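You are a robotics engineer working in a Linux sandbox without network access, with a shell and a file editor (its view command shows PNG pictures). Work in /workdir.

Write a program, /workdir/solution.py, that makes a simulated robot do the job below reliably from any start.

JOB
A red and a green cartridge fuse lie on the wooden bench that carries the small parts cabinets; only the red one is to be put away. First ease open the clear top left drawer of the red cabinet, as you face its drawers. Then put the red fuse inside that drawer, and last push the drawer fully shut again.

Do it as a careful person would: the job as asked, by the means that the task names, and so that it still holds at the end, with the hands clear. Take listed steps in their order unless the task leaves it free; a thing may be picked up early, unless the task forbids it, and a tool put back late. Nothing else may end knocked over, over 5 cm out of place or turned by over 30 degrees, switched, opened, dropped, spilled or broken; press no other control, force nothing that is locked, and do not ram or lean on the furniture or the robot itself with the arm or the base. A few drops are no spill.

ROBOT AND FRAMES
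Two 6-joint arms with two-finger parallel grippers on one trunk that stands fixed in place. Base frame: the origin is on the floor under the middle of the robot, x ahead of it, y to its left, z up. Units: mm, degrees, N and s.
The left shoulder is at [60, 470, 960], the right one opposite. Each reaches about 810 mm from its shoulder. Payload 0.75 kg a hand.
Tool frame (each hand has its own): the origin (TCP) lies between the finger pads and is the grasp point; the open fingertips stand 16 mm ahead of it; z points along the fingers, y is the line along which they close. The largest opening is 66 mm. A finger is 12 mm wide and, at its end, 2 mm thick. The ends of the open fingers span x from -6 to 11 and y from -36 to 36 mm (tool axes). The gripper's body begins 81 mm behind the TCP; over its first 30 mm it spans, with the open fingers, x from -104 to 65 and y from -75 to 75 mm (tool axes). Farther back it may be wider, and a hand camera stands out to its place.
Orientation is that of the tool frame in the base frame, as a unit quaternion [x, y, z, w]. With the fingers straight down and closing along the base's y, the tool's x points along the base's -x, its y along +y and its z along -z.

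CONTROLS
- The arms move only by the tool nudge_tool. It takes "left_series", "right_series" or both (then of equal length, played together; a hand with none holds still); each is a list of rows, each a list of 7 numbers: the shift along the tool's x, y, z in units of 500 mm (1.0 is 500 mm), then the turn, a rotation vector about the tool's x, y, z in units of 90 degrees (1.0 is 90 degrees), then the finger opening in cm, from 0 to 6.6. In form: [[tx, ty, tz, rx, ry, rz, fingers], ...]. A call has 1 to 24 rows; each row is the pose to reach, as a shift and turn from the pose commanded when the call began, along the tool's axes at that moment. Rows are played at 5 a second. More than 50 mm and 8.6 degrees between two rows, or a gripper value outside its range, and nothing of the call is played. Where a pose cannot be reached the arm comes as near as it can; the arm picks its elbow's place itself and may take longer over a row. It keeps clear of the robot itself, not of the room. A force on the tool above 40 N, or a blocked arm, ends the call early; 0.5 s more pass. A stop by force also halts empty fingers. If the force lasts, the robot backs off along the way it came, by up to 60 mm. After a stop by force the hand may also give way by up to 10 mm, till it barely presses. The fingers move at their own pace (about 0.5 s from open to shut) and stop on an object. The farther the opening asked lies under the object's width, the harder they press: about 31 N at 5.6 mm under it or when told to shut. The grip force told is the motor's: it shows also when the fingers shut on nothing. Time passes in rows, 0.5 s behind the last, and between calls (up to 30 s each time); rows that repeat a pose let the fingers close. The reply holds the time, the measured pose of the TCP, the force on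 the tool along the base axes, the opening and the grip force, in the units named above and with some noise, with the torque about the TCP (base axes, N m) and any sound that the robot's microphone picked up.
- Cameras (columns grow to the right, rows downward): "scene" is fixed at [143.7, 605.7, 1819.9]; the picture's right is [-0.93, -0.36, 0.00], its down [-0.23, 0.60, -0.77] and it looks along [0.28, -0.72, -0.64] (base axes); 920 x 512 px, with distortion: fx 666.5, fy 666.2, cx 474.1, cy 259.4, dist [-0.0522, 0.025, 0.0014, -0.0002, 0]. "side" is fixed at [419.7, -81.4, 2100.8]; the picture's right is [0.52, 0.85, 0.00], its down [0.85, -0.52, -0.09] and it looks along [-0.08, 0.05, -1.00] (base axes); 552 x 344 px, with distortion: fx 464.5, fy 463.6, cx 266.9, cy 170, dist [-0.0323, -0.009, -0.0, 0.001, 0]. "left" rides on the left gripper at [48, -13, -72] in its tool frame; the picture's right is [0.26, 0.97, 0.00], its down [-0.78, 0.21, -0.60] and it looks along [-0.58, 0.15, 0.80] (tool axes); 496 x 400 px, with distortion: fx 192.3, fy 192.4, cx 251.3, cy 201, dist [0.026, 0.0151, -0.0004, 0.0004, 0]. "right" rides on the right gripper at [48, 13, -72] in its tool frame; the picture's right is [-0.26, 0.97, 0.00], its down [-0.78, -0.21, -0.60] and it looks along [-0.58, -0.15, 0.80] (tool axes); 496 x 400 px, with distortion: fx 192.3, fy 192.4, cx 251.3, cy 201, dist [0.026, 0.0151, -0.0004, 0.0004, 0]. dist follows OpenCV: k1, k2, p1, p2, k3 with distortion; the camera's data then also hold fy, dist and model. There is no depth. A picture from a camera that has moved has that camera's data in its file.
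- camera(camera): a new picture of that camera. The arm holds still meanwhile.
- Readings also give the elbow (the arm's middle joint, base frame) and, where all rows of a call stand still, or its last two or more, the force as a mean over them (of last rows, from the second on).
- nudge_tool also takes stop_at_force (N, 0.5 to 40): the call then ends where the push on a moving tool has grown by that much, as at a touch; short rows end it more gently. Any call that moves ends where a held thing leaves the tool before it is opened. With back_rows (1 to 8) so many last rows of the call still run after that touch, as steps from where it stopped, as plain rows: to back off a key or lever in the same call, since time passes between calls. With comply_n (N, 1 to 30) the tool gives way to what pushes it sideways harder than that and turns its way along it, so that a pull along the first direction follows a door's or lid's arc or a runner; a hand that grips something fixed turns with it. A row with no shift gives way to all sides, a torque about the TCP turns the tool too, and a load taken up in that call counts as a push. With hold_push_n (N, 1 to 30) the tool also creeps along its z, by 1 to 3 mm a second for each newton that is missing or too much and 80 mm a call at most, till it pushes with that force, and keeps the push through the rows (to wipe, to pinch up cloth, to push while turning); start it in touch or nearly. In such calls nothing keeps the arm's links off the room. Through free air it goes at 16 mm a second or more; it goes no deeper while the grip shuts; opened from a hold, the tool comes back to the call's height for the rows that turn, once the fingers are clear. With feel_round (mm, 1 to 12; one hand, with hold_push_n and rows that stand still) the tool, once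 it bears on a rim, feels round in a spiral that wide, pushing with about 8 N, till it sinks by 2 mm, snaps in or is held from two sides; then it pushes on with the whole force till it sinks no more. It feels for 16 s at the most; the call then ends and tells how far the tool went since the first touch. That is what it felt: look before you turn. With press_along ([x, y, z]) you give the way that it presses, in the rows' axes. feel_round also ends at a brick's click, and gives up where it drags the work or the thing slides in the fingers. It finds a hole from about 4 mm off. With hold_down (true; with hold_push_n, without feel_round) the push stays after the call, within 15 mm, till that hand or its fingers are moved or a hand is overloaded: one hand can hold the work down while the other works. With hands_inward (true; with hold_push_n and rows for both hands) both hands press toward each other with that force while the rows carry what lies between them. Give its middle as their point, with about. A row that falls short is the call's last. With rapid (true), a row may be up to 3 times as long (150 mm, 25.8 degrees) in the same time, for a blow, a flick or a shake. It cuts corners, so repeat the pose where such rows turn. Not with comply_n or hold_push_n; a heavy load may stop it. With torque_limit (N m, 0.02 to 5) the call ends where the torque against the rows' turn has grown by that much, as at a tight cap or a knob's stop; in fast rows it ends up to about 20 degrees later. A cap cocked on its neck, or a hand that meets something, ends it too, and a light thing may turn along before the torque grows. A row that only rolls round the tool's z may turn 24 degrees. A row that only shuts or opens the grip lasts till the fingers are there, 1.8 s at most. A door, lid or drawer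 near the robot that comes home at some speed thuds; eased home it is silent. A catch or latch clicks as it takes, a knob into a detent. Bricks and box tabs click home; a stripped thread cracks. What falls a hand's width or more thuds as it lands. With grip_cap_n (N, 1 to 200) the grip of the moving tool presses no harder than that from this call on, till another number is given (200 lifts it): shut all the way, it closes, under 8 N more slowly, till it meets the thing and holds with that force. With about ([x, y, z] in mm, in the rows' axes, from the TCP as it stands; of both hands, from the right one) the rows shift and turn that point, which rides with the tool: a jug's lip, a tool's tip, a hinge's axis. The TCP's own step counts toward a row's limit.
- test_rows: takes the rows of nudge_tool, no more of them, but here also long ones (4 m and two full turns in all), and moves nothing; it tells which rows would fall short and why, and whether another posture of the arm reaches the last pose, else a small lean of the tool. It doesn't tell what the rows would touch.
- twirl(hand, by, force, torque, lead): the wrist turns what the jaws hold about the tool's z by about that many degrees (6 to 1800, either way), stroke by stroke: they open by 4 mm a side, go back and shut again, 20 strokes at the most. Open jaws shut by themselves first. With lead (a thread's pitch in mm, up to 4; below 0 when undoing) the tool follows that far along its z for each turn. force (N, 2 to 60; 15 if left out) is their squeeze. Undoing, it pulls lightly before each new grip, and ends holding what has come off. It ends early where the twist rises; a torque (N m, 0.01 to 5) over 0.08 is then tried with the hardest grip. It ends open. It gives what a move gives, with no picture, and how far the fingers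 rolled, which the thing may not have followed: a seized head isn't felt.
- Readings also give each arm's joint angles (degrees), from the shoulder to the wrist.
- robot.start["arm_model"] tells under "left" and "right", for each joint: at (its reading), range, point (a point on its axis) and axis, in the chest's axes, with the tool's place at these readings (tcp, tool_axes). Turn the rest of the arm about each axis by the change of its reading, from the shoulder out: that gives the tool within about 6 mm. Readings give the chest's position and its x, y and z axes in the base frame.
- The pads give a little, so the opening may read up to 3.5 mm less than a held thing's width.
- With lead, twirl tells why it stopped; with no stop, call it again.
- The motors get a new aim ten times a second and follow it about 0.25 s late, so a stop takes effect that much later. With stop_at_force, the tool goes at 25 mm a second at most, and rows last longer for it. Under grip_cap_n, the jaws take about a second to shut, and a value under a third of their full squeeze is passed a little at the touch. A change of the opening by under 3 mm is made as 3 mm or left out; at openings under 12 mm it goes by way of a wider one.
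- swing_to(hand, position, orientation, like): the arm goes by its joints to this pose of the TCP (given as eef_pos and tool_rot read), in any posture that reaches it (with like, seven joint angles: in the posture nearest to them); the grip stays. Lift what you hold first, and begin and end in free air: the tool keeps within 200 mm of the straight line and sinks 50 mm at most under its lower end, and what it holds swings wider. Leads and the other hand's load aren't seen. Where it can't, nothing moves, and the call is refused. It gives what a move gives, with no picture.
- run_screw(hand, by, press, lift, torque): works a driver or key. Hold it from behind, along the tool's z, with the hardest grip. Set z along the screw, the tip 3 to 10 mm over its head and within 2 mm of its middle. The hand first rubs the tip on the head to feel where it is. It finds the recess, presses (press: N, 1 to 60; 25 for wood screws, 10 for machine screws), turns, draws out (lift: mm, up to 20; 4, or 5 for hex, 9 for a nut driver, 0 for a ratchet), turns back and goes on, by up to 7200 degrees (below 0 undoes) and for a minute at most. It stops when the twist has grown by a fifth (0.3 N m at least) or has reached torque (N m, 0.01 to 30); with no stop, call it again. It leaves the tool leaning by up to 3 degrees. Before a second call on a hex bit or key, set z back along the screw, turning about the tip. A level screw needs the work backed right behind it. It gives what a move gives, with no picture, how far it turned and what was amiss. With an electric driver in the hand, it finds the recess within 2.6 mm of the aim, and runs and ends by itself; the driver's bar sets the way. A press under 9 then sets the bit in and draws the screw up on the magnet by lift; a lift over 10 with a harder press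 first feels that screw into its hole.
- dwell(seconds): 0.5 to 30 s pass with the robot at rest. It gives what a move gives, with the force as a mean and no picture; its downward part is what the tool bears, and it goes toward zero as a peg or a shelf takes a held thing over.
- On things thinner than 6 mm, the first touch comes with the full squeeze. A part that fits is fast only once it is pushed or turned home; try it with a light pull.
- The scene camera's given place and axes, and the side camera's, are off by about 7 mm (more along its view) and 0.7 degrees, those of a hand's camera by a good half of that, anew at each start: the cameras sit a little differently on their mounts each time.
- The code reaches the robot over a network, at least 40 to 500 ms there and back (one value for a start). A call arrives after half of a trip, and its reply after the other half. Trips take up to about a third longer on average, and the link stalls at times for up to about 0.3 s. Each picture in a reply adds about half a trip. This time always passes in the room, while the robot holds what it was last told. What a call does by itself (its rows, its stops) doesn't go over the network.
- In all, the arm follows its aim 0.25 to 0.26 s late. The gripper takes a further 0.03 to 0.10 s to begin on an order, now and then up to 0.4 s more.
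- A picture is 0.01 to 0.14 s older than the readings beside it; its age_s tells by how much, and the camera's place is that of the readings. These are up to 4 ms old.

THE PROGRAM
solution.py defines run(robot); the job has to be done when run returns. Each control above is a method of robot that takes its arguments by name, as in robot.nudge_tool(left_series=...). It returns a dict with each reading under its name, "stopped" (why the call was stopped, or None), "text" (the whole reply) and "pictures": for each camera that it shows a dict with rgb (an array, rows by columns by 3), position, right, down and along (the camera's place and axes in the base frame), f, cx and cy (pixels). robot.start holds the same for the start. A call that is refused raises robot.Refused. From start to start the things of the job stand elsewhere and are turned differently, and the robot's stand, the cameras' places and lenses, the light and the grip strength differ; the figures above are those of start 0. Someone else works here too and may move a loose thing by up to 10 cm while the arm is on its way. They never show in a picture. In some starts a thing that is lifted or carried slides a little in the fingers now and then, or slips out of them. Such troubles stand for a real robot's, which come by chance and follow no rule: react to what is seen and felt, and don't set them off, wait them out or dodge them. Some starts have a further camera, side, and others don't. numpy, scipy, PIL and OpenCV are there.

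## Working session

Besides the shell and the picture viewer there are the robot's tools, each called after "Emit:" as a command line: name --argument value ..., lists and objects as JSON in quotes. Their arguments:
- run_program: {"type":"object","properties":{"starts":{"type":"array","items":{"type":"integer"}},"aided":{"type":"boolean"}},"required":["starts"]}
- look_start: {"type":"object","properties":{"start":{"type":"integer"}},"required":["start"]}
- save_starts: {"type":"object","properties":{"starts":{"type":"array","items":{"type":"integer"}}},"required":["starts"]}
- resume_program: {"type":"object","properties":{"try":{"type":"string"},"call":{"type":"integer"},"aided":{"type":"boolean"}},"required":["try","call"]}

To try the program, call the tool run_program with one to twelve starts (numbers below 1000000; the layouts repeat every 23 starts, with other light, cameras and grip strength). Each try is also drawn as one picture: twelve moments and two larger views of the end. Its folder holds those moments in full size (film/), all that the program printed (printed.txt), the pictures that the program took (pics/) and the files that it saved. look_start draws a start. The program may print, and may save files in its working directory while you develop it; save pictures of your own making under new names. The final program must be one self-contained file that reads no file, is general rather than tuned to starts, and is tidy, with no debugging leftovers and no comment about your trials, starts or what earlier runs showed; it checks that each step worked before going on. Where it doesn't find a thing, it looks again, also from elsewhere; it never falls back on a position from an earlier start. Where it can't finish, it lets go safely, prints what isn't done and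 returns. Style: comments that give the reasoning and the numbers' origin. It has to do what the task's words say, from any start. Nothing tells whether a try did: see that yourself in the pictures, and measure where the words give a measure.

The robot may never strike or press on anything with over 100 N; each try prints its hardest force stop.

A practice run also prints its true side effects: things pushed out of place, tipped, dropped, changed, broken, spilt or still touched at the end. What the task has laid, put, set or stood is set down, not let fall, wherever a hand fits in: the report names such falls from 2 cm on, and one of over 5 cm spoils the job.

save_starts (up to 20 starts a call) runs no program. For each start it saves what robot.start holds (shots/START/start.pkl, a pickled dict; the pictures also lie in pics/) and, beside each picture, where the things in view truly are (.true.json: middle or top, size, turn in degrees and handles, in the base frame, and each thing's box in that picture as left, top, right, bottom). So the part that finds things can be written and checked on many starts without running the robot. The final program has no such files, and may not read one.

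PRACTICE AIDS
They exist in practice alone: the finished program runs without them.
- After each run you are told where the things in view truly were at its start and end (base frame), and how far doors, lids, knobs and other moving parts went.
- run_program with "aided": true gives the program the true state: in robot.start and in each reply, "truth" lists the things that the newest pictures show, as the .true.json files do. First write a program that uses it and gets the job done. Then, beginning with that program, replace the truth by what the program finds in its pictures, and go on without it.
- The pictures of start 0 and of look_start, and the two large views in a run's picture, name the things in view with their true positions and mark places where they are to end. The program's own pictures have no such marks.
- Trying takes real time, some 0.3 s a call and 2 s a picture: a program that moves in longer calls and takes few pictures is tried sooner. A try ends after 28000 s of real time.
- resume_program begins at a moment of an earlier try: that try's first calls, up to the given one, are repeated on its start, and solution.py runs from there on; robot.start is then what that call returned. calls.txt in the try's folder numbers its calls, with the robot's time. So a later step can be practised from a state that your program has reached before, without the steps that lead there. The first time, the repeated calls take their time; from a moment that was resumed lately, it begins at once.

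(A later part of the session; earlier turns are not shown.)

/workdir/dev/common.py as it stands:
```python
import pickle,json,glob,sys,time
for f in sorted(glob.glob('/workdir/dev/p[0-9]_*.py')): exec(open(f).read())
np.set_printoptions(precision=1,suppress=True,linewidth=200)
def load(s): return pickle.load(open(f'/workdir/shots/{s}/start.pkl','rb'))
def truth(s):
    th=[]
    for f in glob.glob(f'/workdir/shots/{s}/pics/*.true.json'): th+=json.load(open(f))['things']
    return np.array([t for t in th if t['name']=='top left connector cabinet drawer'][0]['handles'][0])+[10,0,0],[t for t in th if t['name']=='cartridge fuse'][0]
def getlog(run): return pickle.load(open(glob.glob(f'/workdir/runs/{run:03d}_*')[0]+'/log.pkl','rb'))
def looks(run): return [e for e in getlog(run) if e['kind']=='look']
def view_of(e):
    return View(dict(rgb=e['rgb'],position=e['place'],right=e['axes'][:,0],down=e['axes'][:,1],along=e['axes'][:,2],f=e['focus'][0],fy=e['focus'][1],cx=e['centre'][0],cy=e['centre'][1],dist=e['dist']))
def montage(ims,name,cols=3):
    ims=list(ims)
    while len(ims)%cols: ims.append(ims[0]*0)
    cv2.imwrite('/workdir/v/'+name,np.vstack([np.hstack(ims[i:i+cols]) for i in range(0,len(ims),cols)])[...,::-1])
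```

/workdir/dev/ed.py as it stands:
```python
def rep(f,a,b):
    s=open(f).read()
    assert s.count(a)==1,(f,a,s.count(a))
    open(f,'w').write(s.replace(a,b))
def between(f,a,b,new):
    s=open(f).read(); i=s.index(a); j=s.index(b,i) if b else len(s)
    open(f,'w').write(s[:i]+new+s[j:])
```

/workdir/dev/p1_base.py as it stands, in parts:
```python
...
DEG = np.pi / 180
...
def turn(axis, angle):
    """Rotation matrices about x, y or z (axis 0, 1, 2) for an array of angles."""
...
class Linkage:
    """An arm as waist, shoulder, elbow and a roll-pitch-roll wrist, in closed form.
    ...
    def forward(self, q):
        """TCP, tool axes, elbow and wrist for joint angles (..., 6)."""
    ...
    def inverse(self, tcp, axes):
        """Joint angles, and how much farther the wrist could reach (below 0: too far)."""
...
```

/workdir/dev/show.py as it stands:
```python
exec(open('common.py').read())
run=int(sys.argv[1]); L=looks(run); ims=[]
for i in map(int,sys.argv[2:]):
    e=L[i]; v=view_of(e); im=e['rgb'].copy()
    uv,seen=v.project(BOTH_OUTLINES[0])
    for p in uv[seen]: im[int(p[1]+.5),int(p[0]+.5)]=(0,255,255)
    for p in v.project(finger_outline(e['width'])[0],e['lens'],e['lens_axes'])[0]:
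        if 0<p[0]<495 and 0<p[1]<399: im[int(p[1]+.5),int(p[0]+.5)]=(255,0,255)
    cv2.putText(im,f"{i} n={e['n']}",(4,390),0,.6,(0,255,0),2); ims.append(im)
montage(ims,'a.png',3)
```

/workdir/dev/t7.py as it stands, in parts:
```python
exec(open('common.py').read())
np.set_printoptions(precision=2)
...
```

```bash
cd /workdir/runs; ls 008_start1; cat 008_start1/calls.txt | cut -c1-110 | head -140
```

```text
calls.txt
film
film.png
log.pkl
pics
printed.txt
solution.py
1 4.5 s nudge_tool
2 5.0 s camera
3 10.8 s nudge_tool
4 15.6 s nudge_tool
5 20.7 s nudge_tool
6 25.5 s nudge_tool
7 26.0 s camera
8 29.0 s nudge_tool
9 31.2 s nudge_tool
10 33.5 s nudge_tool
11 34.0 s camera
12 36.5 s nudge_tool
13 38.7 s nudge_tool
14 41.0 s nudge_tool
15 43.3 s nudge_tool
16 46.1 s nudge_tool
17 48.3 s nudge_tool
18 50.5 s nudge_tool
19 52.4 s nudge_tool
20 55.6 s nudge_tool
21 58.8 s nudge_tool
22 61.4 s nudge_tool
23 63.2 s nudge_tool
24 65.9 s nudge_tool
25 66.4 s camera
26 67.2 s camera
27 72.9 s nudge_tool
28 77.7 s nudge_tool
29 82.6 s nudge_tool
30 87.4 s nudge_tool
31 92.3 s nudge_tool
32 92.8 s camera
33 93.7 s camera
34 98.6 s nudge_tool
35 103.2 s nudge_tool
36 107.8 s nudge_tool
37 108.3 s camera
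38 111.9 s nudge_tool
39 112.5 s camera
40 116.8 s nudge_tool
41 117.4 s camera
42 121.8 s nudge_tool
43 125.6 s nudge_tool
44 129.4 s nudge_tool
45 130.1 s camera
46 133.1 s nudge_tool
47 135.3 s nudge_tool
48 137.6 s nudge_tool
49 139.8 s nudge_tool
50 141.8 s nudge_tool
51 143.6 s nudge_tool
52 146.8 s nudge_tool
53 147.3 s camera
54 151.9 s nudge_tool
55 155.9 s nudge_tool
56 156.3 s camera
57 161.2 s nudge_tool
58 163.8 s nudge_tool
59 166.0 s nudge_tool
60 168.5 s nudge_tool
61 170.9 s nudge_tool
62 173.4 s nudge_tool
63 175.9 s nudge_tool
64 178.4 s nudge_tool
65 181.0 s nudge_tool
66 182.8 s nudge_tool
67 186.0 s nudge_tool
68 186.5 s camera
69 192.0 s nudge_tool
70 196.8 s nudge_tool
71 201.6 s nudge_tool
72 206.2 s nudge_tool
73 210.8 s nudge_tool
74 215.5 s nudge_tool
75 216.0 s camera
76 219.6 s nudge_tool
77 220.1 s camera
78 222.9 s nudge_tool
79 225.1 s nudge_tool
80 227.3 s nudge_tool
81 229.4 s nudge_tool
82 231.7 s nudge_tool
83 233.9 s nudge_tool
84 235.9 s nudge_tool
85 237.7 s nudge_tool
86 241.0 s nudge_tool
87 241.6 s camera
88 246.2 s nudge_tool
89 250.2 s nudge_tool
90 250.7 s camera
91 254.3 s nudge_tool
92 256.5 s nudge_tool
93 258.7 s nudge_tool
94 260.9 s nudge_tool
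95 264.8 s nudge_tool
96 265.3 s camera
97 268.1 s nudge_tool
98 270.2 s nudge_tool
99 272.7 s nudge_tool
100 274.9 s nudge_tool
101 278.0 s nudge_tool
102 278.5 s camera
103 280.8 s nudge_tool
104 284.1 s nudge_tool
105 287.2 s nudge_tool
106 287.8 s camera
107 292.7 s nudge_tool
108 296.9 s nudge_tool
109 297.5 s camera
110 300.9 s nudge_tool
111 303.3 s nudge_tool
112 305.5 s nudge_tool
113 307.7 s nudge_tool
114 308.2 s camera
115 310.9 s nudge_tool
116 313.1 s nudge_tool
117 315.3 s nudge_tool
118 318.9 s nudge_tool
119 322.4 s nudge_tool
120 322.9 s camera
121 325.8 s nudge_tool
122 328.0 s nudge_tool
123 330.3 s nudge_tool
124 332.5 s nudge_tool
125 334.8 s nudge_tool
126 335.4 s camera
127 338.9 s nudge_tool
128 343.7 s nudge_tool
129 348.1 s nudge_tool
130 352.5 s nudge_tool
131 357.0 s nudge_tool
```

```bash
cd /workdir/runs; cat 008_start7/printed.txt | cut -c1-200
```

```text
cabinet (array([ 542.5,    0.4, 1123. ]), np.float64(-0.0031272355889385177)) lens [-0.6  2.4 -5.6]
  look 0 right 143 at [-268.1 -193.2  108.8] jump [-4.3  8.1 -0.9] [ 3.2  2.4 -3.9] off [-2.8 -0.2 -0.3  3.7 -0.2  3.1]
origin [ 527.7   13.  1123.6] 2.752063165136748
  fuse None [(np.float32(0.74), np.float32(0.32))] green None
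  drawer plan right [-56.9   1.1  -4.6] [ 2.9 49.4  2.7] cost 346 gap -0.4 strain 3.8 fall 15.2
  drawer plan left [-63.   -6.5  -4.8] [-5.9 43.4 -6.4] cost 160 gap 0.5 strain 1.6 fall 14.1
== open_drawer
    route 1 gaps 261 190 213 bend 0 dq [-61.3 -18.1  31.5  19.3  -1.8 -52.8] minx -268
    move  [-254.6 -461.7   44.7] err [-5.6 -2.2  7.3] [ -6.5 -18.4   0.7   1.4  -2.9  -3.7] [-1. -1.  1.  1. -1. -1.]
origin [ 527.7   13.  1123.6] 2.752063165136748
    route 1 gaps 142 142 252 bend 0 dq [-63.8  14.8 -27.   19.5   2.3 -58.2] minx -260
    move  [-260.9  208.2  108.9] err [-0.8 -0.7  3.9] [-6.   1.2 -8.2  8.   2.9 -0.1] [-1.  1. -1.  1.  1. -1.]
  look 1 left 174 at [-285.6  213.8  112.6] jump [-24.6   5.6   3.6] [-2.   0.5  7.5] off [-1.5 -0.4 -0.4 -0.1  1.4 -6.3]
    route 1 gaps 277 42 42 bend 0 dq [ -1.5  39.1   2.7  73.7 -45.2  53.7] minx -286
  look 2 left 65 at [-69.1   6.4  -9.9] jump [ 4.9  6.4 -5.9] [1.4 0.5 0.6] off [-0.4 -0.  -0.  -0.2  0.8 -5.6]
  look 3 left 63 at [-45.7   0.8  -2.1] jump [-0.9  1.1  0.3] [ 0.2 -0.4  0.1] off [-0.2  0.3 -0.6  0.1  0.9 -5.4]
    move T [-130.9   -0.2    0.2] err [ 0.6 -0.2  0.2] [ 0.8  0.   1.4  3.8 -1.6 -7.5] [-1. -1.  1. -1.  1. -1.]
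    move T [-141.4   -0.2    0.1] err [ 0.1 -0.2  0.1] [ 0.4 -1.2  2.9  2.8 -2.5 -6.3] [-1. -1.  1. -1.  1.  1.]
  travel 121.87626096764166 2.6
    move T [-180.     2.9    2.9] err [1.9 3.  2.9] [ 2.9 -6.4  6.7  3.7 -2.6 -6.2] [-1. -1.  1. -1.  1. -1.]
== stow_fuse
origin [ 541.1   -5.3 1122.7] 0.2274280964371965
  fuse None [(np.float32(0.88), np.float32(0.22))] green [ -39.5  283.6 -251.7]
  fuse (array([-145.8,  139.1, -252.9]), 63) [(np.float32(0.97), np.float32(0.57))] green [ -39.5  283.6 -251.7]
= pick left True [-148.9  132.9 -249.3] [63.5 40.   0. ] 16
    route 1 gaps 29 29 62 bend 8 dq [  5.6  10.6 -23.2 -56.4  26.1  67. ] minx -225
  look 4 left 49 at [-226.1   52.8 -127.4] jump [-1.6 -3.1 -0.9] [-0.7  0.1 -0.2] off [-0.3  0.4 -0.8 -0.2  0.4 -5.5]
  fuse (array([-146.8,  131.9, -257.1]), 63) [(np.float32(0.91), np.float32(0.74))] green [ -39.5  283.6 -251.7]
  grasp [-149.9  125.8 -253.5] [63.4 40.   0. ]
    route 1 gaps 65 38 38 bend 0 dq [11.7  6.9  3.7 -4.2 -2.9  3.8] minx -226
    move  [-156.6  113.2 -205.5] err [0.2 1.2 5.7] [ 1.3 -6.5  0.1 -0.6  3.6 -1.3] [ 1.  1.  1. -1. -1.  1.]
  look 5 left None at [-157.5  113.2 -205.8] jump [0. 0. 0.] [0. 0. 0.] off [-0.3  0.4 -0.8 -0.2  0.4 -5.5]
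  fuse (array([-147.5,  131.3, -255.7]), 64) [(np.float32(0.98), np.float32(0.67))] green [ -39.5  283.6 -251.7]
  grasp [-150.4  125.  -252.2] [64.4 40.   0. ]
    move T [-150.4  122.4 -241.4] err [ 1.8  1.  -0.5] [ 1.9  0.7  0.2  1.7 -1.4 -2.5] [ 1.  1.  1. -0. -1. -1.]
    move T [-148.4  125.5 -249.2] err [ 2.   0.5 -0.1] [ 1.6  0.4 -0.5  2.  -2.  -1.1] [ 1.  0.  1. -0. -1. -1.]
    move T [-148.6  126.2 -250.2] err [1.8 1.2 1.5] [ 0.5 -1.5  1.8  5.8 -0.6 -4.8] [-1.  1.  1. -1. -0. -0.]
  gripped 16.6 [1.7 1.  2. ]
    move  [-156.4  109.5 -195.8] err [2.3 1.7 3.7] [ 2.3 -1.9 -2.5  3.9  3.3 -1.2] [-1. -1. -1.  1.  1.  1.]
  look 6 left None at [-157.4  109.7 -196.3] jump [0. 0. 0.] [0. 0. 0.] off [-0.3  0.4 -0.8 -0.2  0.4 -5.5]
  hold 16.6 (array([0.5, 0.5, 8.7]), array([44.4, -0.5, 35.8])) [(np.float32(0.98), np.float32(0.73))]
  drawer plan left [-64.   -3.7  -0.8] [-4.7 48.1 -6.9] cost 429 gap -1.2 strain 4.6 fall 15.9
    route 1 gaps 50 24 24 bend 23 dq [ -0.1 -10.2 -24.4   7.4 -35.1  71.8] minx -157
    move  [-77.1 -11.5  69.9] err [-1.  -4.3 -7.4] [-2.9  9.7 -6.1 -0.8  4.3  3.2] [-1.  1. -1.  1. -1.  1.]
  look 7 left 50 at [-75.8  -9.   70.5] jump [2.  1.8 1.7] [ 0.7 -0.6  0.3] off [-0.3  0.4 -0.8  0.6  0.5 -5.2]
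  hold 16.6 (array([-0.1,  0.6,  9.1]), array([43.8,  0.1, 36.5])) [(np.float32(0.93), np.float32(0.85))]
  drawer plan left [-56.5  -6.   -1.1] [-6.  50.3 -6.4] cost 304 gap -0.5 strain 2.2 fall 15.2
    move  [-70.8  -4.3  86.4] err [-2.4  1.7  9.6] [-1.1 -4.2 -8.6 -1.4  3.   4. ] [ 1.  1. -1.  1. -1. -1.]
    move  [-66.2  -8.   72.1] err [ 2.2 -1.9 -4.8] [ 0.6  8.7 -6.8  0.8  1.2 -0.3] [ 1. -1.  1.  1. -1. -1.]
  look 8 left 56 at [-63.5  -8.6  23.4] jump [ 0.3 -0.3 -0.2] [-0.  -0.1  0. ] off [-0.2  0.4 -0.8  0.6  0.5 -5.3]
  hold 16.6 (array([-0.1,  0.6,  9.1]), array([43.8,  0.1, 36.5])) [(np.float32(0.95), np.float32(0.82))]
    move  [-64.   -4.8  35.4] err [-0.3  3.  10.6] [  1.   -1.7 -15.4  -1.1   7.5   1.8] [-1.  1. -1.  0.  1.  1.]
    move T [-57.7  -5.6  -4.3] err [-1.3  0.4 -3.2] [-0.1  3.2 -4.  -4.1  8.3  1.3] [ 1.  1. -1. -1.  1.  1.]
  down [-1.3  0.4 -3.2]
  look 9 left 34 at [-57.8  -5.3  -5.3] jump [ 0.6 -0.4 -0.8] [ 0.   0.1 -0. ] off [-0.2  0.4 -0.7  0.5  0.4 -5.3]
    move  [-70.3  -2.7  90.4] err [-1.8  3.4 13.6] [ -0.3  -2.2 -19.   -1.1   7.5   3.3] [-1. -1.  1.  1. -1. -1.]
  look 10 left 31 at [-71.7  -1.6  90.8] jump [-1.   0.5  0.8] [ 0.1 -0.  -0. ] off [-0.2  0.3 -0.7  0.5  0.5 -5. ]
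  in drawer (array([-51.2, -10.1, -23.3]), -10) [(np.float32(0.72), np.float32(0.41))]
== shut_drawer
    route 1 gaps 52 33 44 bend 6 dq [ -19.    -7.4   48.3   49.8   11.4 -140.8] minx -197
  look 11 left 106 at [-196.6    4.4   -5.8] jump [ 0.8  2.8 -2. ] [-0.3  0.8  0.3] off [-0.1 -0.1 -0.3 -0.4  0.5 -5.3]
    move  [-166.8   -1.1   -4.7] err [ 0.1 -1.1 -4.7] [ 0.4 -1.   6.9 -2.6 -8.1 -0.4] [ 1.  1. -1.  1. -1.  1.]
  look 12 left 90 at [-166.7    1.2   -2.2] jump [ 0.5  0.5 -0.1] [-0.  -0.  -0.1] off [-0.  -0.1 -0.1 -0.3  0.4 -5.4]
    move T [-39.   -1.8  -0.4] err [ 1.  -1.8 -0.4] [ 0.4  4.1 -6.7 -1.3 -2.3 -0.5] [ 1.  1. -1. -1. -1.  1.]
  look 13 left 44 at [-38.9  -0.7  -1.3] jump [ 0.4  1.1 -0.4] [ 0.1 -0.1 -0.2] off [ 0.2 -0.2  0.2  0.   0.  -5.6]
    move T [-22.3  -2.6  -1.4] err [ 0.7 -2.6 -1.4] [-0.4  6.  -8.9 -2.4 -1.7  1.1] [ 1.  1. -1. -1. -1.  1.]
    move T [-19.    0.3  -8.2] err [ 1.5  0.3 -8.2] [ 1.7  1.8  7.6 -2.7 -2.8  1.4] [ 1. -1.  1.  0. -0.  0.]
    move T [-18.6  -1.9  -3.8] err [-0.6 -1.9 -3.8] [-1.   1.9  0.8 -3.3 -2.  -2.2] [ 1.  1. -1.  0.  0.  0.]
  look 14 left 51 at [-20.2  -1.9  -4.4] jump [-0.8  0.1  0.1] [-0.  -0.2  0.2] off [ 0.1 -0.1  0.1  0.2  0.3 -5.7]
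  gap 4.16857915845776 True
    move T [-73.   -0.1  -6.9] err [ 1.2 -0.1 -6.9] [ 1.3  3.   6.   0.8 -2.1  0.2] [-1. -1.  1.  1.  1. -1.]
    route 1 gaps 36 33 170 bend 7 dq [ 66.4 -55.3  27.  -93.7  42.7   4.3] minx -243
    move  [-248.2  477.7   40.4] err [-5.   0.1  4.8] [  3.2 -14.6   2.6  -3.7  -1.7  -1.4] [ 1. -1.  1. -1.  1.  1.]
```

View /workdir/runs/008_start7/film.png

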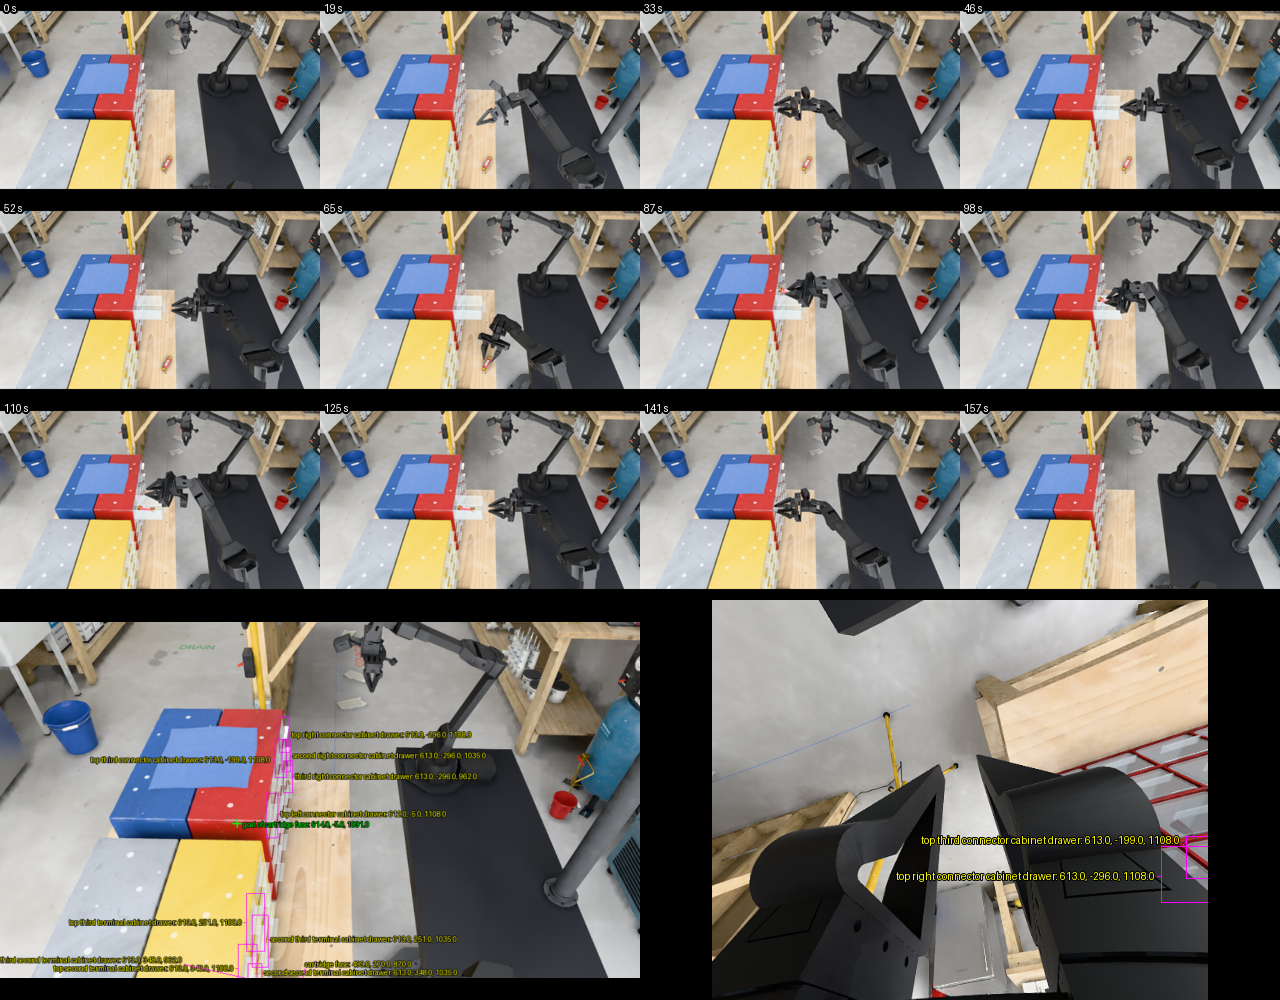

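```bash
cd /workdir/dev; cat t7.py; python - <<'E'
from ed import *
rep('common.py',"def getlog(run): return pickle.load(open(glob.glob(f'/workdir/runs/{run:03d}_*')[0]+'/log.pkl','rb'))",
"""def rundir(run):
    if isinstance(run,str) and ':' in run:
        a,b=run.split(':'); return f'/workdir/runs/{int(a):03d}_start{b}'
    return glob.glob(f'/workdir/runs/{int(run):03d}_*')[0]
def getlog(run): return pickle.load(open(rundir(run)+'/log.pkl','rb'))""")
rep('show.py',"run=int(sys.argv[1])","run=sys.argv[1]")
E
cat > t8.py <<'E'
exec(open('common.py').read())
np.set_printoptions(precision=2)
link=Linkage(load(0),'right')
print(link.upper,link.fore,link.hand)
def moments(q):
    tcp,axes,elbow,wrist=link.forward(q)
    out=turn(2,q[0])[:,0]
    fore=turn(2,q[0])@turn(1,q[1]+q[2])
    roll=fore[:,0]; pitch=(fore@turn(0,q[3]))[:,1]
    g=np.array([0,0,-1.]); h=axes[:,2]
    return dict(e=elbow@out/1000,w=(wrist-elbow)@out/1000,h=h@out,r=np.cross(h,g)@roll,p=np.cross(h,g)@pitch)
for run in sys.argv[1:]:
    L=[e for e in getlog(run) if e['kind']=='move']
    print(run)
    for j in (1,2):
      for w in (1,-1):
        print(' joint',j,'way',w)
        rows=[]
        prev={}
        for e in L:
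            p=prev.get(e['arm']); prev[e['arm']]=e['reading']
            if e['way'][j]!=w or p is None: continue
            m=moments(e['reading'])
            lag=(e['reading']-e['goal']+e['lag'][0 if w>0 else 1])[j]/DEG
            rows.append((m['e']+m['w'] if j==1 else m['w'],m['h'],lag,(e['reading']-p)[j]/DEG,e['arm'][0]+('T' if e['touch'] else '')))
        print('   ',' | '.join('%.2f %.1f: %.2f (%.1f%s)'%r for r in sorted(rows)))
E
python t8.py 7:0 8:1
```

```text
exec(open('common.py').read())
np.set_printoptions(precision=2)
L=looks(7)
# measure the body's outline along and across the fuse at the true place
e=L[5]; v=view_of(e)
for BODY_HALF,BODY_RADIUS in ((28,9),(27,8.5),(26.5,8.5),(26,8.5),(26,8),(27,8)):
    out=[]
    for i in (4,5):
        v=view_of(L[i]); f=find_on_bench(v,'red'); out+=[f and f.middle,LAST[-1]]
    v=view_of(L[10]); f=find_lying(v,'red',(-122,0),(-35,35),DRAWER_FLOOR); out+=[f and f.middle,LAST[-1]]
    print(BODY_HALF,BODY_RADIUS,*out)
ims=[]
for i in (5,6,8):
    v=view_of(L[i]); c=lambda a: cv2.resize(a[70:290,200:320],None,fx=3,fy=3,interpolation=cv2.INTER_NEAREST)
    ims+=[c(L[i]['rgb']),c(np.repeat((paint_of(v,'red')*255).astype('uint8')[...,None],3,2))]
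montage(ims[:4],'a.png',4)
last=None
for m in getlog(7):
    if m['kind']=='move':
        if last is not None and not m['touch']:
            lag=np.where(m['way']>0,m['lag'][0],m['lag'][1])+m['reading']-m['goal']
            print(' '.join('%+5.1f:%+5.2f|'%((m['reading'][j]-last[j])/DEG,lag[j]/DEG) if m['way'][j] else ' '*11+'|' for j in range(6)),m['way'][:3],(m['reading']/DEG)[1:3].round())
        last=m['reading']
305.8379309372858 299.97421555860427 199.70370552395866
7:0
 joint 1 way 1
    0.43 0.2: 0.47 (1.3r) | 0.43 0.2: 0.71 (1.1r) | 0.44 0.5: 0.08 (1.0r) | 0.46 0.5: 0.22 (0.9r) | 0.46 0.5: -1.18 (2.4rT) | 0.46 0.4: 0.03 (10.2r) | 0.46 0.4: -0.08 (29.2r) | 0.48 0.5: 1.66 (8.9r) | 0.48 0.5: -0.09 (3.3r) | 0.48 0.5: 0.46 (9.9rT) | 0.49 0.5: -0.16 (2.6r) | 0.50 0.4: 0.93 (2.9r) | 0.50 0.5: 0.24 (0.5r) | 0.50 0.4: 1.33 (1.3r) | 0.51 0.4: 1.18 (2.0rT)
 joint 1 way -1
    0.23 0.0: 0.92 (-46.2r) | 0.42 0.2: 2.96 (-17.7r) | 0.43 0.2: 2.15 (-2.5rT) | 0.43 0.3: 2.75 (-0.5r) | 0.44 0.3: 2.52 (-0.7rT) | 0.44 0.3: 2.61 (-10.1rT) | 0.45 0.5: 2.92 (-6.3r) | 0.47 0.4: 3.00 (-2.9rT) | 0.48 0.5: 3.90 (-5.4r) | 0.48 0.5: 3.79 (-0.4r) | 0.48 0.5: 3.90 (-0.1r) | 0.48 0.5: 3.48 (-0.2r) | 0.48 0.5: 2.22 (-0.1r) | 0.48 0.5: 2.27 (-0.1r) | 0.50 0.5: 2.64 (-0.0r) | 0.50 0.5: 2.45 (-0.2r) | 0.50 0.4: 3.78 (-0.4r)
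 joint 2 way 1
    0.26 0.5: -0.40 (3.1r) | 0.26 0.5: -1.77 (-64.8r) | 0.26 0.5: -2.83 (0.1r) | 0.26 0.5: -2.90 (0.5r) | 0.26 0.5: -1.82 (1.0r) | 0.27 0.5: -1.48 (0.3r) | 0.27 0.5: -0.43 (1.2r) | 0.27 0.4: -0.11 (0.9r) | 0.27 0.4: -1.36 (-0.4r) | 0.27 0.4: -1.44 (0.2r) | 0.28 0.4: -0.55 (1.1rT) | 0.28 0.2: -0.96 (67.7r) | 0.28 0.3: -0.61 (0.7r) | 0.28 0.2: -0.22 (3.3rT) | 0.28 0.3: -0.21 (1.0rT) | 0.28 0.3: -0.27 (16.0rT) | 0.29 0.4: 0.02 (17.1r) | 0.29 0.4: -0.26 (5.8rT) | 0.29 0.5: -0.14 (-5.8r) | 0.29 0.5: -0.04 (0.5r) | 0.29 0.5: -0.37 (0.0r) | 0.29 0.5: -0.18 (0.2r) | 0.29 0.5: -0.15 (0.1r) | 0.29 0.5: -0.13 (0.4r)
 joint 2 way -1
    0.25 0.5: 0.46 (-0.3rT) | 0.26 0.5: -1.90 (-2.5r) | 0.27 0.4: -0.24 (-0.6r) | 0.27 0.4: -0.49 (-0.4r) | 0.28 0.0: -0.12 (8.8r) | 0.28 0.2: 0.47 (-1.8r) | 0.28 0.2: 0.18 (-1.2r) | 0.29 0.5: 0.61 (-5.8r) | 0.29 0.5: 0.32 (-0.2r) | 0.29 0.5: 0.20 (-0.6r) | 0.29 0.5: 0.42 (-16.0rT) | 0.29 0.5: 0.60 (-4.3r) | 0.29 0.5: 0.14 (-0.8r)
8:1
 joint 1 way 1
    0.33 0.2: -0.66 (-10.1l) | 0.39 0.4: -0.44 (24.1l) | 0.43 0.6: -0.11 (34.9r) | 0.43 0.2: 0.08 (1.3r) | 0.43 0.2: 0.05 (0.5r) | 0.43 0.2: 0.02 (0.1r) | 0.43 0.2: 0.36 (0.3r) | 0.46 0.4: 0.19 (24.2r) | 0.47 0.6: 0.53 (-8.4r) | 0.47 -0.2: -0.23 (0.4lT) | 0.47 -0.2: -0.16 (1.1lT) | 0.47 -0.2: -0.40 (0.0l) | 0.47 -0.2: -0.25 (0.1l) | 0.47 0.5: -0.13 (1.8r) | 0.47 -0.2: -0.07 (24.7l) | 0.47 0.5: 0.13 (-0.0r) | 0.47 0.5: -0.22 (0.2r) | 0.47 0.5: 0.12 (0.1r) | 0.47 0.5: 0.89 (0.7r) | 0.47 0.5: -0.08 (0.2r) | 0.47 0.5: 0.24 (0.2r) | 0.48 0.5: -0.02 (8.9rT) | 0.48 0.5: -0.06 (1.3rT) | 0.48 0.5: -0.04 (0.3rT) | 0.48 0.5: -0.05 (0.3rT) | 0.49 0.5: -0.17 (0.2rT) | 0.49 0.5: 0.20 (2.7r) | 0.49 0.5: -0.24 (0.2rT) | 0.49 0.4: 0.63 (4.3r) | 0.49 0.4: 0.35 (-0.1r) | 0.50 0.4: 0.61 (-0.0r) | 0.50 0.4: 0.67 (0.6r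) | 0.51 0.4: 0.13 (1.0rT) | 0.52 0.0: -0.14 (0.3lT) | 0.52 0.0: 0.03 (0.0lT) | 0.52 0.0: 0.15 (0.1lT) | 0.52 0.0: 0.20 (0.1lT) | 0.52 -0.0: -0.12 (15.4l) | 0.52 0.0: 0.25 (0.9lT) | 0.52 0.0: 0.29 (0.2lT) | 0.52 0.0: 0.36 (1.0l) | 0.53 0.6: -0.00 (26.1r) | 0.53 0.6: 0.21 (2.5r) | 0.54 0.6: 0.16 (1.7rT) | 0.54 0.6: 0.13 (1.5rT) | 0.54 0.6: 0.06 (0.1rT)
 joint 1 way -1
    0.23 0.0: 0.74 (-57.1l) | 0.23 0.0: 0.80 (-43.7r) | 0.23 0.0: 0.81 (-35.8r) | 0.29 0.5: 1.40 (-11.8l) | 0.41 0.2: 2.12 (-15.9r) | 0.42 0.2: 2.05 (-2.4rT) | 0.43 0.2: 2.34 (-0.1r) | 0.43 0.2: 2.43 (-0.1r) | 0.43 0.3: 2.30 (-0.8rT) | 0.43 0.3: 2.48 (-9.7rT) | 0.46 0.4: 2.21 (-5.4rT) | 0.46 0.1: 2.33 (-6.1l) | 0.47 0.5: 2.10 (-6.1r) | 0.47 0.5: 2.73 (-0.4r) | 0.47 0.5: 2.29 (-0.4r) | 0.48 -0.2: 2.40 (-1.7l) | 0.49 0.5: 2.31 (-0.0r) | 0.50 0.4: 2.68 (-0.4r) | 0.52 0.0: 2.28 (-0.5l) | 0.52 -0.0: 2.93 (-2.1l) | 0.53 0.6: 2.77 (-6.4r) | 0.53 0.6: 1.30 (-0.1r) | 0.53 0.6: 1.13 (0.0r) | 0.53 0.6: 1.54 (0.1r)
 joint 2 way 1
    0.26 0.5: -1.69 (-1.5r) | 0.26 0.5: -0.70 (0.0r) | 0.26 0.5: -1.14 (0.4r) | 0.26 0.2: -0.38 (12.0l) | 0.26 0.5: -1.30 (0.3r) | 0.27 -0.2: -0.36 (1.2lT) | 0.27 -0.2: -0.57 (-0.0lT) | 0.28 -0.2: -0.48 (1.3lT) | 0.28 0.2: -0.66 (67.5r) | 0.28 0.4: -0.04 (2.4rT) | 0.28 0.0: -0.04 (28.9l) | 0.28 -0.2: -0.31 (0.3l) | 0.28 0.2: 0.34 (3.7rT) | 0.28 -0.2: -0.41 (2.1l) | 0.28 0.2: -0.51 (0.6r) | 0.28 0.0: -0.34 (6.9r) | 0.28 0.2: -0.63 (0.5r) | 0.28 0.3: -0.04 (1.0rT) | 0.28 0.3: -0.10 (15.9rT) | 0.29 -0.2: -0.23 (-34.9l) | 0.29 0.6: -0.22 (0.2r) | 0.29 0.6: -0.21 (0.1r) | 0.29 0.4: -0.02 (24.9r) | 0.29 0.4: 0.07 (9.2rT) | 0.29 0.6: 0.15 (4.4r) | 0.29 0.0: -0.44 (0.1lT) | 0.29 0.0: -0.32 (0.2lT) | 0.29 0.0: -0.33 (0.5lT) | 0.29 0.0: -0.59 (0.2lT) | 0.29 0.5: -0.03 (0.2r) | 0.29 0.5: -0.13 (0.1r) | 0.29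 0.0: -0.61 (0.2lT) | 0.29 0.0: 0.08 (1.0lT) | 0.29 0.0: -0.08 (1.8l) | 0.29 0.0: 0.21 (0.5l) | 0.30 0.5: -0.18 (52.6l) | 0.30 0.1: 0.13 (-10.2l)
 joint 2 way -1
    0.26 0.6: -1.32 (-38.4r) | 0.26 0.5: -0.75 (1.1r) | 0.27 0.4: -1.05 (-3.0r) | 0.27 0.4: 0.78 (-6.5l) | 0.27 0.4: -0.78 (1.0r) | 0.27 0.4: 1.27 (-0.8r) | 0.27 0.4: 0.62 (-0.2r) | 0.28 0.0: 0.25 (-5.0r) | 0.28 0.2: 0.10 (-0.2r) | 0.28 0.2: 0.20 (-0.2r) | 0.28 0.2: 0.63 (-0.3r) | 0.28 0.2: 0.81 (-4.9r) | 0.28 0.6: 0.21 (-0.1rT) | 0.28 0.6: 0.47 (-1.3rT) | 0.28 0.6: 0.53 (-0.6rT) | 0.29 0.6: 0.25 (-0.8r) | 0.29 -0.2: 0.12 (-7.1l) | 0.29 0.6: 0.50 (-22.3r) | 0.29 0.5: 0.79 (-3.5r) | 0.29 0.5: 0.28 (0.3r) | 0.29 0.5: 0.92 (-0.6r) | 0.29 0.5: 0.29 (-0.1r) | 0.29 0.5: 0.47 (-0.6r) | 0.29 0.5: 0.65 (-14.2rT) | 0.29 0.5: 0.67 (-2.2rT) | 0.29 0.5: 0.80 (-0.1rT) | 0.29 0.5: 0.46 (-0.7rT) | 0.29 0.5: 0.34 (-4.4r) | 0.29 0.5: 0.68 (-0.6rT) | 0.29 0.5: 0.83 (-0.3rT) | 0.29 0.6: 0.69 (-3.2r) | 0.30 -0.0: 0.39 (-5.4l) | 0.30 -0.0: -0.25 (-6.9l)
```

```bash
cd /workdir/dev; cat > t9.py <<'E'
exec(open('common.py').read())
np.set_printoptions(precision=4)
for s in (0,1,2,3,5,7,14,17,30):
    st=load(s)
    for n in ('right','left'):
        l=Linkage(st,n)
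        print(s,n,np.array(st[n+'_eef_pos']),np.array(st[n+'_tool_rot']),st[n+'_joint angles'],l.shoulder.round(1),round(l.upper,1),round(l.fore,1),round(l.hand,1))
print(st['arm_model']['right'])
print(l.low/DEG,l.high/DEG)
print(st.keys())
E
python t9.py
```

```text
0 right [ 300.2 -469.9 1158.5] [ 0.002  1.     0.001 -0.003] [0.0, -19.3, 0.0, 90.8, 0.1, 108.9, 0.1] [  60.1 -470.   959.9] 305.8 300.0 199.7
0 left [ 300.7  470.3 1158.4] [-0.001  1.     0.001 -0.003] [0.0, -19.2, 0.0, 90.7, -0.1, 108.8, 0.0] [ 60.1 470.  959.9] 305.9 300.0 199.7
1 right [ 300.5 -469.9 1158.7] [ 0.001  1.     0.001 -0.003] [-0.1, -19.3, 0.0, 90.7, 0.1, 108.9, 0.0] [  60. -470.  960.] 305.8 300.0 199.7
1 left [ 300.4  469.8 1158.5] [-0.001  1.     0.001 -0.003] [0.1, -19.3, 0.0, 90.8, -0.1, 108.9, 0.1] [ 60. 470. 960.] 305.8 300.0 199.8
2 right [ 300.1 -469.6 1157.9] [ 0.001  1.     0.001 -0.003] [0.0, -19.3, 0.0, 90.8, 0.1, 108.9, 0.1] [  60.2 -470.2  960. ] 305.9 300.0 199.8
2 left [ 300.5  470.4 1157.7] [ 0.     1.    -0.001 -0.004] [-0.1, -19.2, 0.0, 90.8, 0.1, 108.9, -0.2] [ 60.2 469.8 960. ] 305.9 300.0 199.8
3 right [ 300.4 -469.6 1158.2] [ 0.002  1.     0.001 -0.004] [0.0, -19.2, 0.0, 90.8, 0.1, 108.9, 0.2] [  60.1 -469.9  959.8] 305.9 300.0 199.7
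3 left [ 300.5  470.3 1157.7] [ 0.001  1.    -0.001 -0.004] [-0.1, -19.3, 0.0, 90.9, 0.1, 108.9, -0.2] [ 60.1 470.1 959.8] 305.8 300.1 199.8
5 right [ 300.7 -470.  1158.2] [ 0.     1.     0.001 -0.003] [-0.1, -19.2, 0.0, 90.7, 0.1, 108.9, -0.1] [  59.9 -470.   960.1] 305.9 299.9 199.7
5 left [ 300.2  470.1 1158.2] [ 0.001  1.    -0.001 -0.003] [-0.1, -19.3, 0.0, 90.8, 0.1, 108.9, -0.2] [ 59.9 470.  960.1] 305.8 300.0 199.8
7 right [ 300.4 -470.3 1158.3] [-0.001  1.    -0.001 -0.003] [0.0, -19.3, 0.0, 90.8, -0.1, 108.9, -0.2] [  60.  -470.1  959.9] 305.8 300.0 199.7
7 left [ 300.   470.2 1157.9] [ 0.002  1.     0.001 -0.004] [0.0, -19.3, 0.0, 90.9, -0.1, 108.9, -0.2] [ 60.  469.9 959.9] 305.8 300.0 199.7
14 right [ 300.5 -470.6 1158.9] [ 0.003  1.     0.    -0.003] [-0.1, -19.3, 0.0, 90.7, 0.0, 108.9, 0.1] [  60.1 -470.1  960.1] 305.9 299.9 199.8
14 left [ 300.4  469.7 1157.8] [-0.001  1.     0.001 -0.004] [0.1, -19.3, 0.0, 90.8, -0.1, 108.9, 0.2] [ 60.1 469.9 960.1] 305.9 300.0 199.8
17 right [ 300.6 -470.6 1158.2] [ 0.     1.    -0.001 -0.003] [0.0, -19.2, 0.0, 90.8, -0.1, 108.9, 0.0] [  60.1 -470.1  960. ] 305.9 299.9 199.7
17 left [ 300.5  470.2 1157.8] [ 0.001  1.    -0.001 -0.004] [-0.1, -19.3, 0.0, 90.9, 0.1, 108.8, -0.2] [ 60.1 469.9 960. ] 305.8 300.1 199.8
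30 right [ 300.2 -470.4 1158.3] [-0.001  1.    -0.001 -0.003] [0.0, -19.3, 0.0, 90.8, -0.1, 108.9, -0.2] [  59.8 -470.   960. ] 305.8 300.0 199.7
30 left [ 299.9  470.2 1158. ] [ 0.002  1.     0.001 -0.004] [0.0, -19.3, 0.0, 90.9, -0.1, 108.9, -0.2] [ 59.8 470.  960. ] 305.8 300.0 199.7
{'at': [0.01, -19.29, 0.0, 90.8, -0.12, 108.88, -0.15], 'range': [[-175.0, 175.0], [-104.0, 70.0], [0.0, 0.0], [2.0, 178.0], [-175.0, 175.0], [-105.0, 126.0], [-175.0, 175.0]], 'point': [[60.0, -470.0, -48.1], [60.0, -470.0, 0.0], [60.0, -470.0, 0.0], [17.1, -470.0, 302.8], [206.7, -470.0, 366.3], [301.6, -470.0, 398.0], [300.9, -470.2, 293.3]], 'axis': [[0.0, 0.0, 1.0], [-0.0002, 1.0, 0.0], [0.0, 0.0, 0.0], [-0.0002, 1.0, 0.0], [0.9483, 0.0002, 0.3173], [0.0005, 1.0, -0.002], [-0.0066, -0.002, -1.0]], 'slides': [False, False, False, False, False, False, False], 'tcp': [300.3, -470.4, 198.3], 'tool_axes': [[-1.0, -0.0013, 0.0058], [-0.0013, 1.0, -0.002], [-0.0058, -0.002, -1.0]]}
[-175.0083 -182.7934    0.     -175.0034    5.     -175.0497] [174.9917  -8.7934 166.7763 174.9966 125.9661 174.9503]
dict_keys(['stopped', 'text', 't', 'left_eef_pos', 'left_tool_rot', 'left_contact_force', 'left_ft_torque', 'left_gripper_width', 'left_finger_force', 'left_joint angles', 'left_elbow', 'right_eef_pos', 'right_tool_rot', 'right_contact_force', 'right_ft_torque', 'right_gripper_width', 'right_finger_force', 'right_joint angles', 'right_elbow', 'chest position', 'chest axes', 'pictures', 'arm_model'])
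```

```bash
cd /workdir/dev; cat > t8.py <<'E'
exec(open('common.py').read())
np.set_printoptions(precision=2)
def moments(link,q):
    tcp,axes,elbow,wrist=link.forward(q)
    out=turn(2,q[0])[:,0]
    fore=turn(2,q[0])@turn(1,q[1]+q[2])
    roll=fore[:,0]; pitch=(fore@turn(0,q[3]))[:,1]
    g=np.array([0,0,-1.]); h=axes[:,2]
    return np.array([elbow@out/1000,(wrist-elbow)@out/1000,h@out,np.cross(h,g)@roll,np.cross(h,g)@pitch])
D=[]
for run in ('8:1','8:7','8:14'):
    st=load(int(run.split(':')[1]))
    prev={}
    for e in getlog(run):
        if e['kind']!='move': continue
        n=e['arm']; link=Linkage(st,n)
        p0=np.array(st[n+'_eef_pos'])-link.shoulder; R0=Rotation.from_quat(st[n+'_tool_rot']).as_matrix()
        p1=np.array([300,470*np.sign(link.shoulder[1]),1160])-link.shoulder; R1=np.diag([-1,1,-1.])
        cmd=e['goal']-e['lag'].mean(0)-e['way']*(e['lag'][0]-e['lag'][1])/2
        t,a=link.forward(cmd)[:2]
        t=p1+R1@R0.T@(t-p0); a=R1@R0.T@a
        true=link.inverse(t,a)[0]
        p=prev.get(n); prev[n]=e['reading']
        if p is None: continue
        D.append(dict(run=run,arm=n,lag=(e['reading']-true)/DEG,moved=(e['reading']-p)/DEG,way=e['way'],m=moments(link,e['reading']),touch=e['touch'],q=e['reading']/DEG))
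for j in range(6):
  for w in (1,-1):
    for run in ('8:1','8:7','8:14'):
        S=[d for d in D if d['run']==run and d['way'][j]==w and d['moved'][j]*w>0.8 and (d['q'][2]>35 or j not in (1,2,4))]
        key={0:lambda m:m[0]+m[1],1:lambda m:m[0]+m[1]+.08*m[2],2:lambda m:m[1]+.08*m[2],3:lambda m:m[3],4:lambda m:m[4],5:lambda m:0}[j]
        print(j,w,run,' '.join('%.2f:%.2f%s'%(key(d['m']),d['lag'][j],d['arm'][0]+'T'*d['touch']) for d in sorted(S,key=lambda d:key(d['m']))[::1+len(S)//9]))
print('stretch')
for d in D:
    if d['q'][2]<=35: print(d['run'],'%.0f'%d['q'][2],d['way'][[1,2,4]],d['moved'][[1,2,4]],d['lag'][[1,2,4]],'T'*d['touch'])
E
python t8.py
```

```text
0 1 8:1 0.23:-0.40l 0.39:-0.35l 0.42:-0.35rT 0.43:0.07rT 0.46:-0.28rT 0.47:-0.12l
0 1 8:7 0.23:0.06l 0.51:-0.35l 0.53:-0.30l 0.53:-0.37lT 0.54:-0.45lT
0 1 8:14 0.31:-0.23l 0.41:-0.11l 0.48:-0.05l 0.50:-0.30l 0.50:-0.14lT
0 -1 8:1 0.23:-0.33r 0.43:0.07r 0.47:0.29r 0.48:0.16rT 0.49:0.23r 0.53:0.06r
0 -1 8:7 0.23:-0.08r 0.48:0.07lT 0.49:-0.17lT 0.52:-0.21l 0.55:0.02l
0 -1 8:14 0.23:-0.08r 0.41:0.13l 0.43:0.31lT 0.45:-0.04lT 0.47:0.21lT 0.48:0.16l
1 1 8:1 0.42:-0.17l 0.45:0.11lT 0.47:0.03r 0.51:0.03r 0.52:0.12l 0.52:0.49lT 0.53:0.37r 0.58:0.38r 0.59:0.31rT
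1 1 8:7 0.51:0.11l 0.52:-0.14l 0.52:-0.15l 0.55:0.18l 0.57:0.31l 0.57:0.04lT 0.58:0.14l 0.58:0.18lT
1 1 8:14 0.46:0.37l 0.47:0.21l 0.47:0.31lT 0.50:0.24l 0.53:0.42l 0.57:0.60l 0.58:0.45lT
1 -1 8:1 0.23:0.93l 0.23:1.04r 0.43:2.21r 0.45:2.42rT 0.46:2.60rT 0.49:2.36rT 0.57:2.95r
1 -1 8:7 0.23:0.75r 0.23:1.05l 0.50:2.16lT 0.52:2.80lT 0.55:2.46lT
1 -1 8:14 0.23:0.98r 0.36:1.74l 0.45:2.44lT 0.46:2.41l 0.50:2.49lT
2 1 8:1 0.26:-0.22lT 0.27:-0.26l 0.28:-0.28r 0.29:-0.88r 0.29:0.02l 0.31:-0.24rT 0.32:-0.10rT 0.33:-0.11l
2 1 8:7 0.25:0.38lT 0.26:0.49l 0.28:-0.15l 0.30:-0.07l 0.32:0.44lT 0.33:0.54l 0.34:1.19lT
2 1 8:14 0.28:-0.15r 0.30:-0.05lT 0.31:-0.07lT 0.31:-0.40l 0.32:0.12lT 0.34:-0.13l
2 -1 8:1 0.27:0.27l 0.29:0.50l 0.30:0.88l 0.33:0.62r 0.33:0.51rT 0.33:0.25rT 0.34:0.51r
2 -1 8:7 0.27:0.87l 0.31:1.54l 0.33:0.75l 0.34:1.40lT 0.34:0.64l
2 -1 8:14 0.30:0.47l 0.31:0.62l 0.33:0.35l 0.33:0.33lT 0.33:0.08lT 0.34:0.65l
3 1 8:1 -0.10:0.31l -0.01:0.10r -0.01:-0.10r 0.12:-0.17r 0.35:-0.19r 0.84:0.02r 0.89:-0.29rT 0.91:-0.41rT
3 1 8:7 -0.95:-0.42l -0.94:-0.63l -0.90:-0.02lT -0.90:-0.18l -0.56:-0.23l -0.56:-0.28l -0.55:-0.12l -0.00:-0.18r
3 1 8:14 -0.92:-0.23l -0.42:-0.17l -0.00:0.04r 0.07:0.98l 0.09:-0.05l
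3 -1 8:1 -0.07:0.47l -0.05:0.53l 0.12:-0.24r 0.42:0.08r 0.85:0.09r
3 -1 8:7 -0.88:0.03l -0.87:0.32lT -0.87:-0.45l -0.59:0.26l -0.53:0.55l -0.52:0.30l -0.52:0.14lT 0.00:0.36l
3 -1 8:14 -0.92:0.18lT -0.42:0.32l -0.39:0.12lT 0.06:0.08lT 0.10:0.55l 0.18:0.80lT 0.19:1.05l
4 1 8:1 -0.35:-0.31rT -0.33:-0.71rT -0.28:-0.10rT -0.20:-0.15l 0.02:0.11r 0.05:-0.35l 0.58:-0.31r
4 1 8:7 -0.36:-0.27l -0.25:-0.33lT -0.23:-0.31lT -0.22:-0.52l 0.02:-0.18l
4 1 8:14 -0.33:-0.30lT -0.31:-0.65lT 0.44:0.31l 0.61:0.01l 0.68:-0.18l
4 -1 8:1 -0.32:0.78r -0.25:0.33rT -0.20:0.31lT -0.01:0.24l 0.39:0.31l 0.60:0.58rT
4 -1 8:7 -0.39:-0.11lT -0.38:0.07l -0.26:1.01l -0.19:0.08l -0.13:0.03lT -0.08:0.30l
4 -1 8:14 -0.33:0.22l -0.29:0.10l -0.22:0.27lT -0.20:0.49l 0.40:-0.06lT 0.61:0.31lT 0.62:0.57l 0.63:0.71l 0.77:0.65l
5 1 8:1 0.00:0.13rT 0.00:-0.36l 0.00:-0.38l 0.00:-0.09r 0.00:-0.28rT 0.00:-0.44r
5 1 8:7 0.00:-0.21l 0.00:0.17l 0.00:-0.19l 0.00:-0.50l 0.00:-0.32lT 0.00:-0.54lT 0.00:0.13l
5 1 8:14 0.00:0.08l 0.00:0.15l 0.00:0.07lT 0.00:-0.60l 0.00:-0.23lT 0.00:0.03l 0.00:0.13l 0.00:0.45lT
5 -1 8:1 0.00:0.30r 0.00:0.43r 0.00:0.30l 0.00:-0.10l 0.00:0.41r 0.00:0.45r 0.00:-0.19rT
5 -1 8:7 0.00:-0.31r 0.00:-0.30lT 0.00:-0.13lT 0.00:0.02l 0.00:-0.15l 0.00:0.09l 0.00:-0.00lT
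5 -1 8:14 0.00:0.16r 0.00:-0.46l 0.00:0.13lT 0.00:-0.34l 0.00:0.70l 0.00:-0.37lT
stretch
8:1 17 [ 1. -1.  1.] [ -8.38 -38.44  46.19] [ 0.88 -1.76  0.74] 
8:1 18 [ 1. -1.  1.] [ 0.66  1.13 -0.33] [ 1.23 -1.21  0.73] 
8:1 18 [-1.  1.  0.] [-0.39  0.05  0.28] [ 3.08 -1.15  1.07] 
8:1 19 [ 0.  1. -1.] [-0.    0.41 -0.04] [ 2.11 -1.57  1.1 ] 
8:1 19 [ 0.  1. -1.] [ 0.02  0.27 -0.31] [ 2.12 -1.73  1.03] 
8:1 16 [ 1. -1.  1.] [ 4.26 -2.96  5.54] [ 0.99 -1.51  1.31] 
8:1 17 [ 1. -1.  1.] [-0.06  1.01 -0.79] [ 0.7  -1.23  0.95] 
8:1 19 [ 1. -0.  1.] [ 0.6   1.58 -0.6 ] [ 1.02  0.1  -0.01] 
8:1 18 [-1. -1.  1.] [-0.38 -0.19  0.58] [ 3.03  0.17 -0.38] 
8:1 18 [ 1. -1.  1.] [-0.01 -0.76  0.2 ] [ 0.97  0.79 -0.54] 
8:1 20 [ 1.  1. -1.] [ 1.02  2.41 -0.98] [ 0.45 -0.43  0.49] T
8:1 19 [-1.  1. -1.] [-6.06 -1.47 -3.42] [ 2.43 -2.12  1.62] 
8:7 18 [ 1. -1. -1.] [ -9.42 -24.5  -34.99] [0.12 1.39 0.17] 
8:7 17 [ 1. -1. -1.] [-0.31 -1.08 -0.52] [-0.34  0.95  0.46] 
8:7 16 [ 1.  1. -1.] [ 1.32 -0.87 -0.04] [0.55 0.1  0.72] 
8:7 17 [-1.  1. -1.] [-0.03  1.04 -0.14] [ 2.63 -0.19  0.91] 
8:7 19 [-1.  1. -0.] [-1.26  1.58 -0.8 ] [ 2.24  1.37 -0.48] 
8:7 19 [ 1. -1.  1.] [ 3.26 -0.18  3.53] [-0.26  3.55 -2.08] 
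8:7 16 [ 1. -1.  1.] [ 0.46 -2.97  2.11] [-0.56  2.27 -1.42] 
8:7 17 [ 1.  1. -1.] [ 0.2   1.46 -0.7 ] [-0.38  1.66  0.76] 
8:7 15 [ 1. -1.  1.] [ 3.27 -2.44  3.12] [-0.29  2.08 -0.72] T
8:7 17 [-1.  1. -1.] [-7.39  1.83 -6.7 ] [ 2.01 -0.58  1.71] 
8:14 17 [ 1. -1.  1.] [ 14.81 -72.53  55.47] [ 1.19 -0.33  0.46] 
8:14 17 [-1.  1.  1.] [-0.22 -0.17  1.09] [ 3.08 -0.17  0.06] 
8:14 16 [-1.  1.  1.] [-0.72 -1.03  1.25] [ 3.31 -1.65  0.93] 
8:14 18 [-1.  1. -1.] [-0.38  1.79 -1.42] [ 3.18 -0.8   0.39] 
8:14 17 [1. 1. 1.] [ 4.08 -0.9   3.44] [ 1.19 -1.79  0.96] 
8:14 17 [-1.  1. -0.] [ 0.06  0.34 -0.1 ] [ 3.37 -1.95  0.96] 
8:14 17 [-1.  1.  0.] [-0.83  0.53 -0.38] [ 2.72 -1.42  0.57] 
8:14 19 [1. 1. 1.] [ 0.39  1.75 -0.88] [ 0.94  0.33 -0.31] 
8:14 18 [ 1. -1.  1.] [-0.27 -1.37  1.39] [ 0.39  0.44 -0.22] 
8:14 15 [ 1. -1.  1.] [ 4.29 -3.17  2.07] [ 1.82 -2.34  1.31] T
8:14 14 [-1.  0. -1.] [-6.78 -0.63 -3.78] [ 3.59 -2.9   2.2 ] 
```

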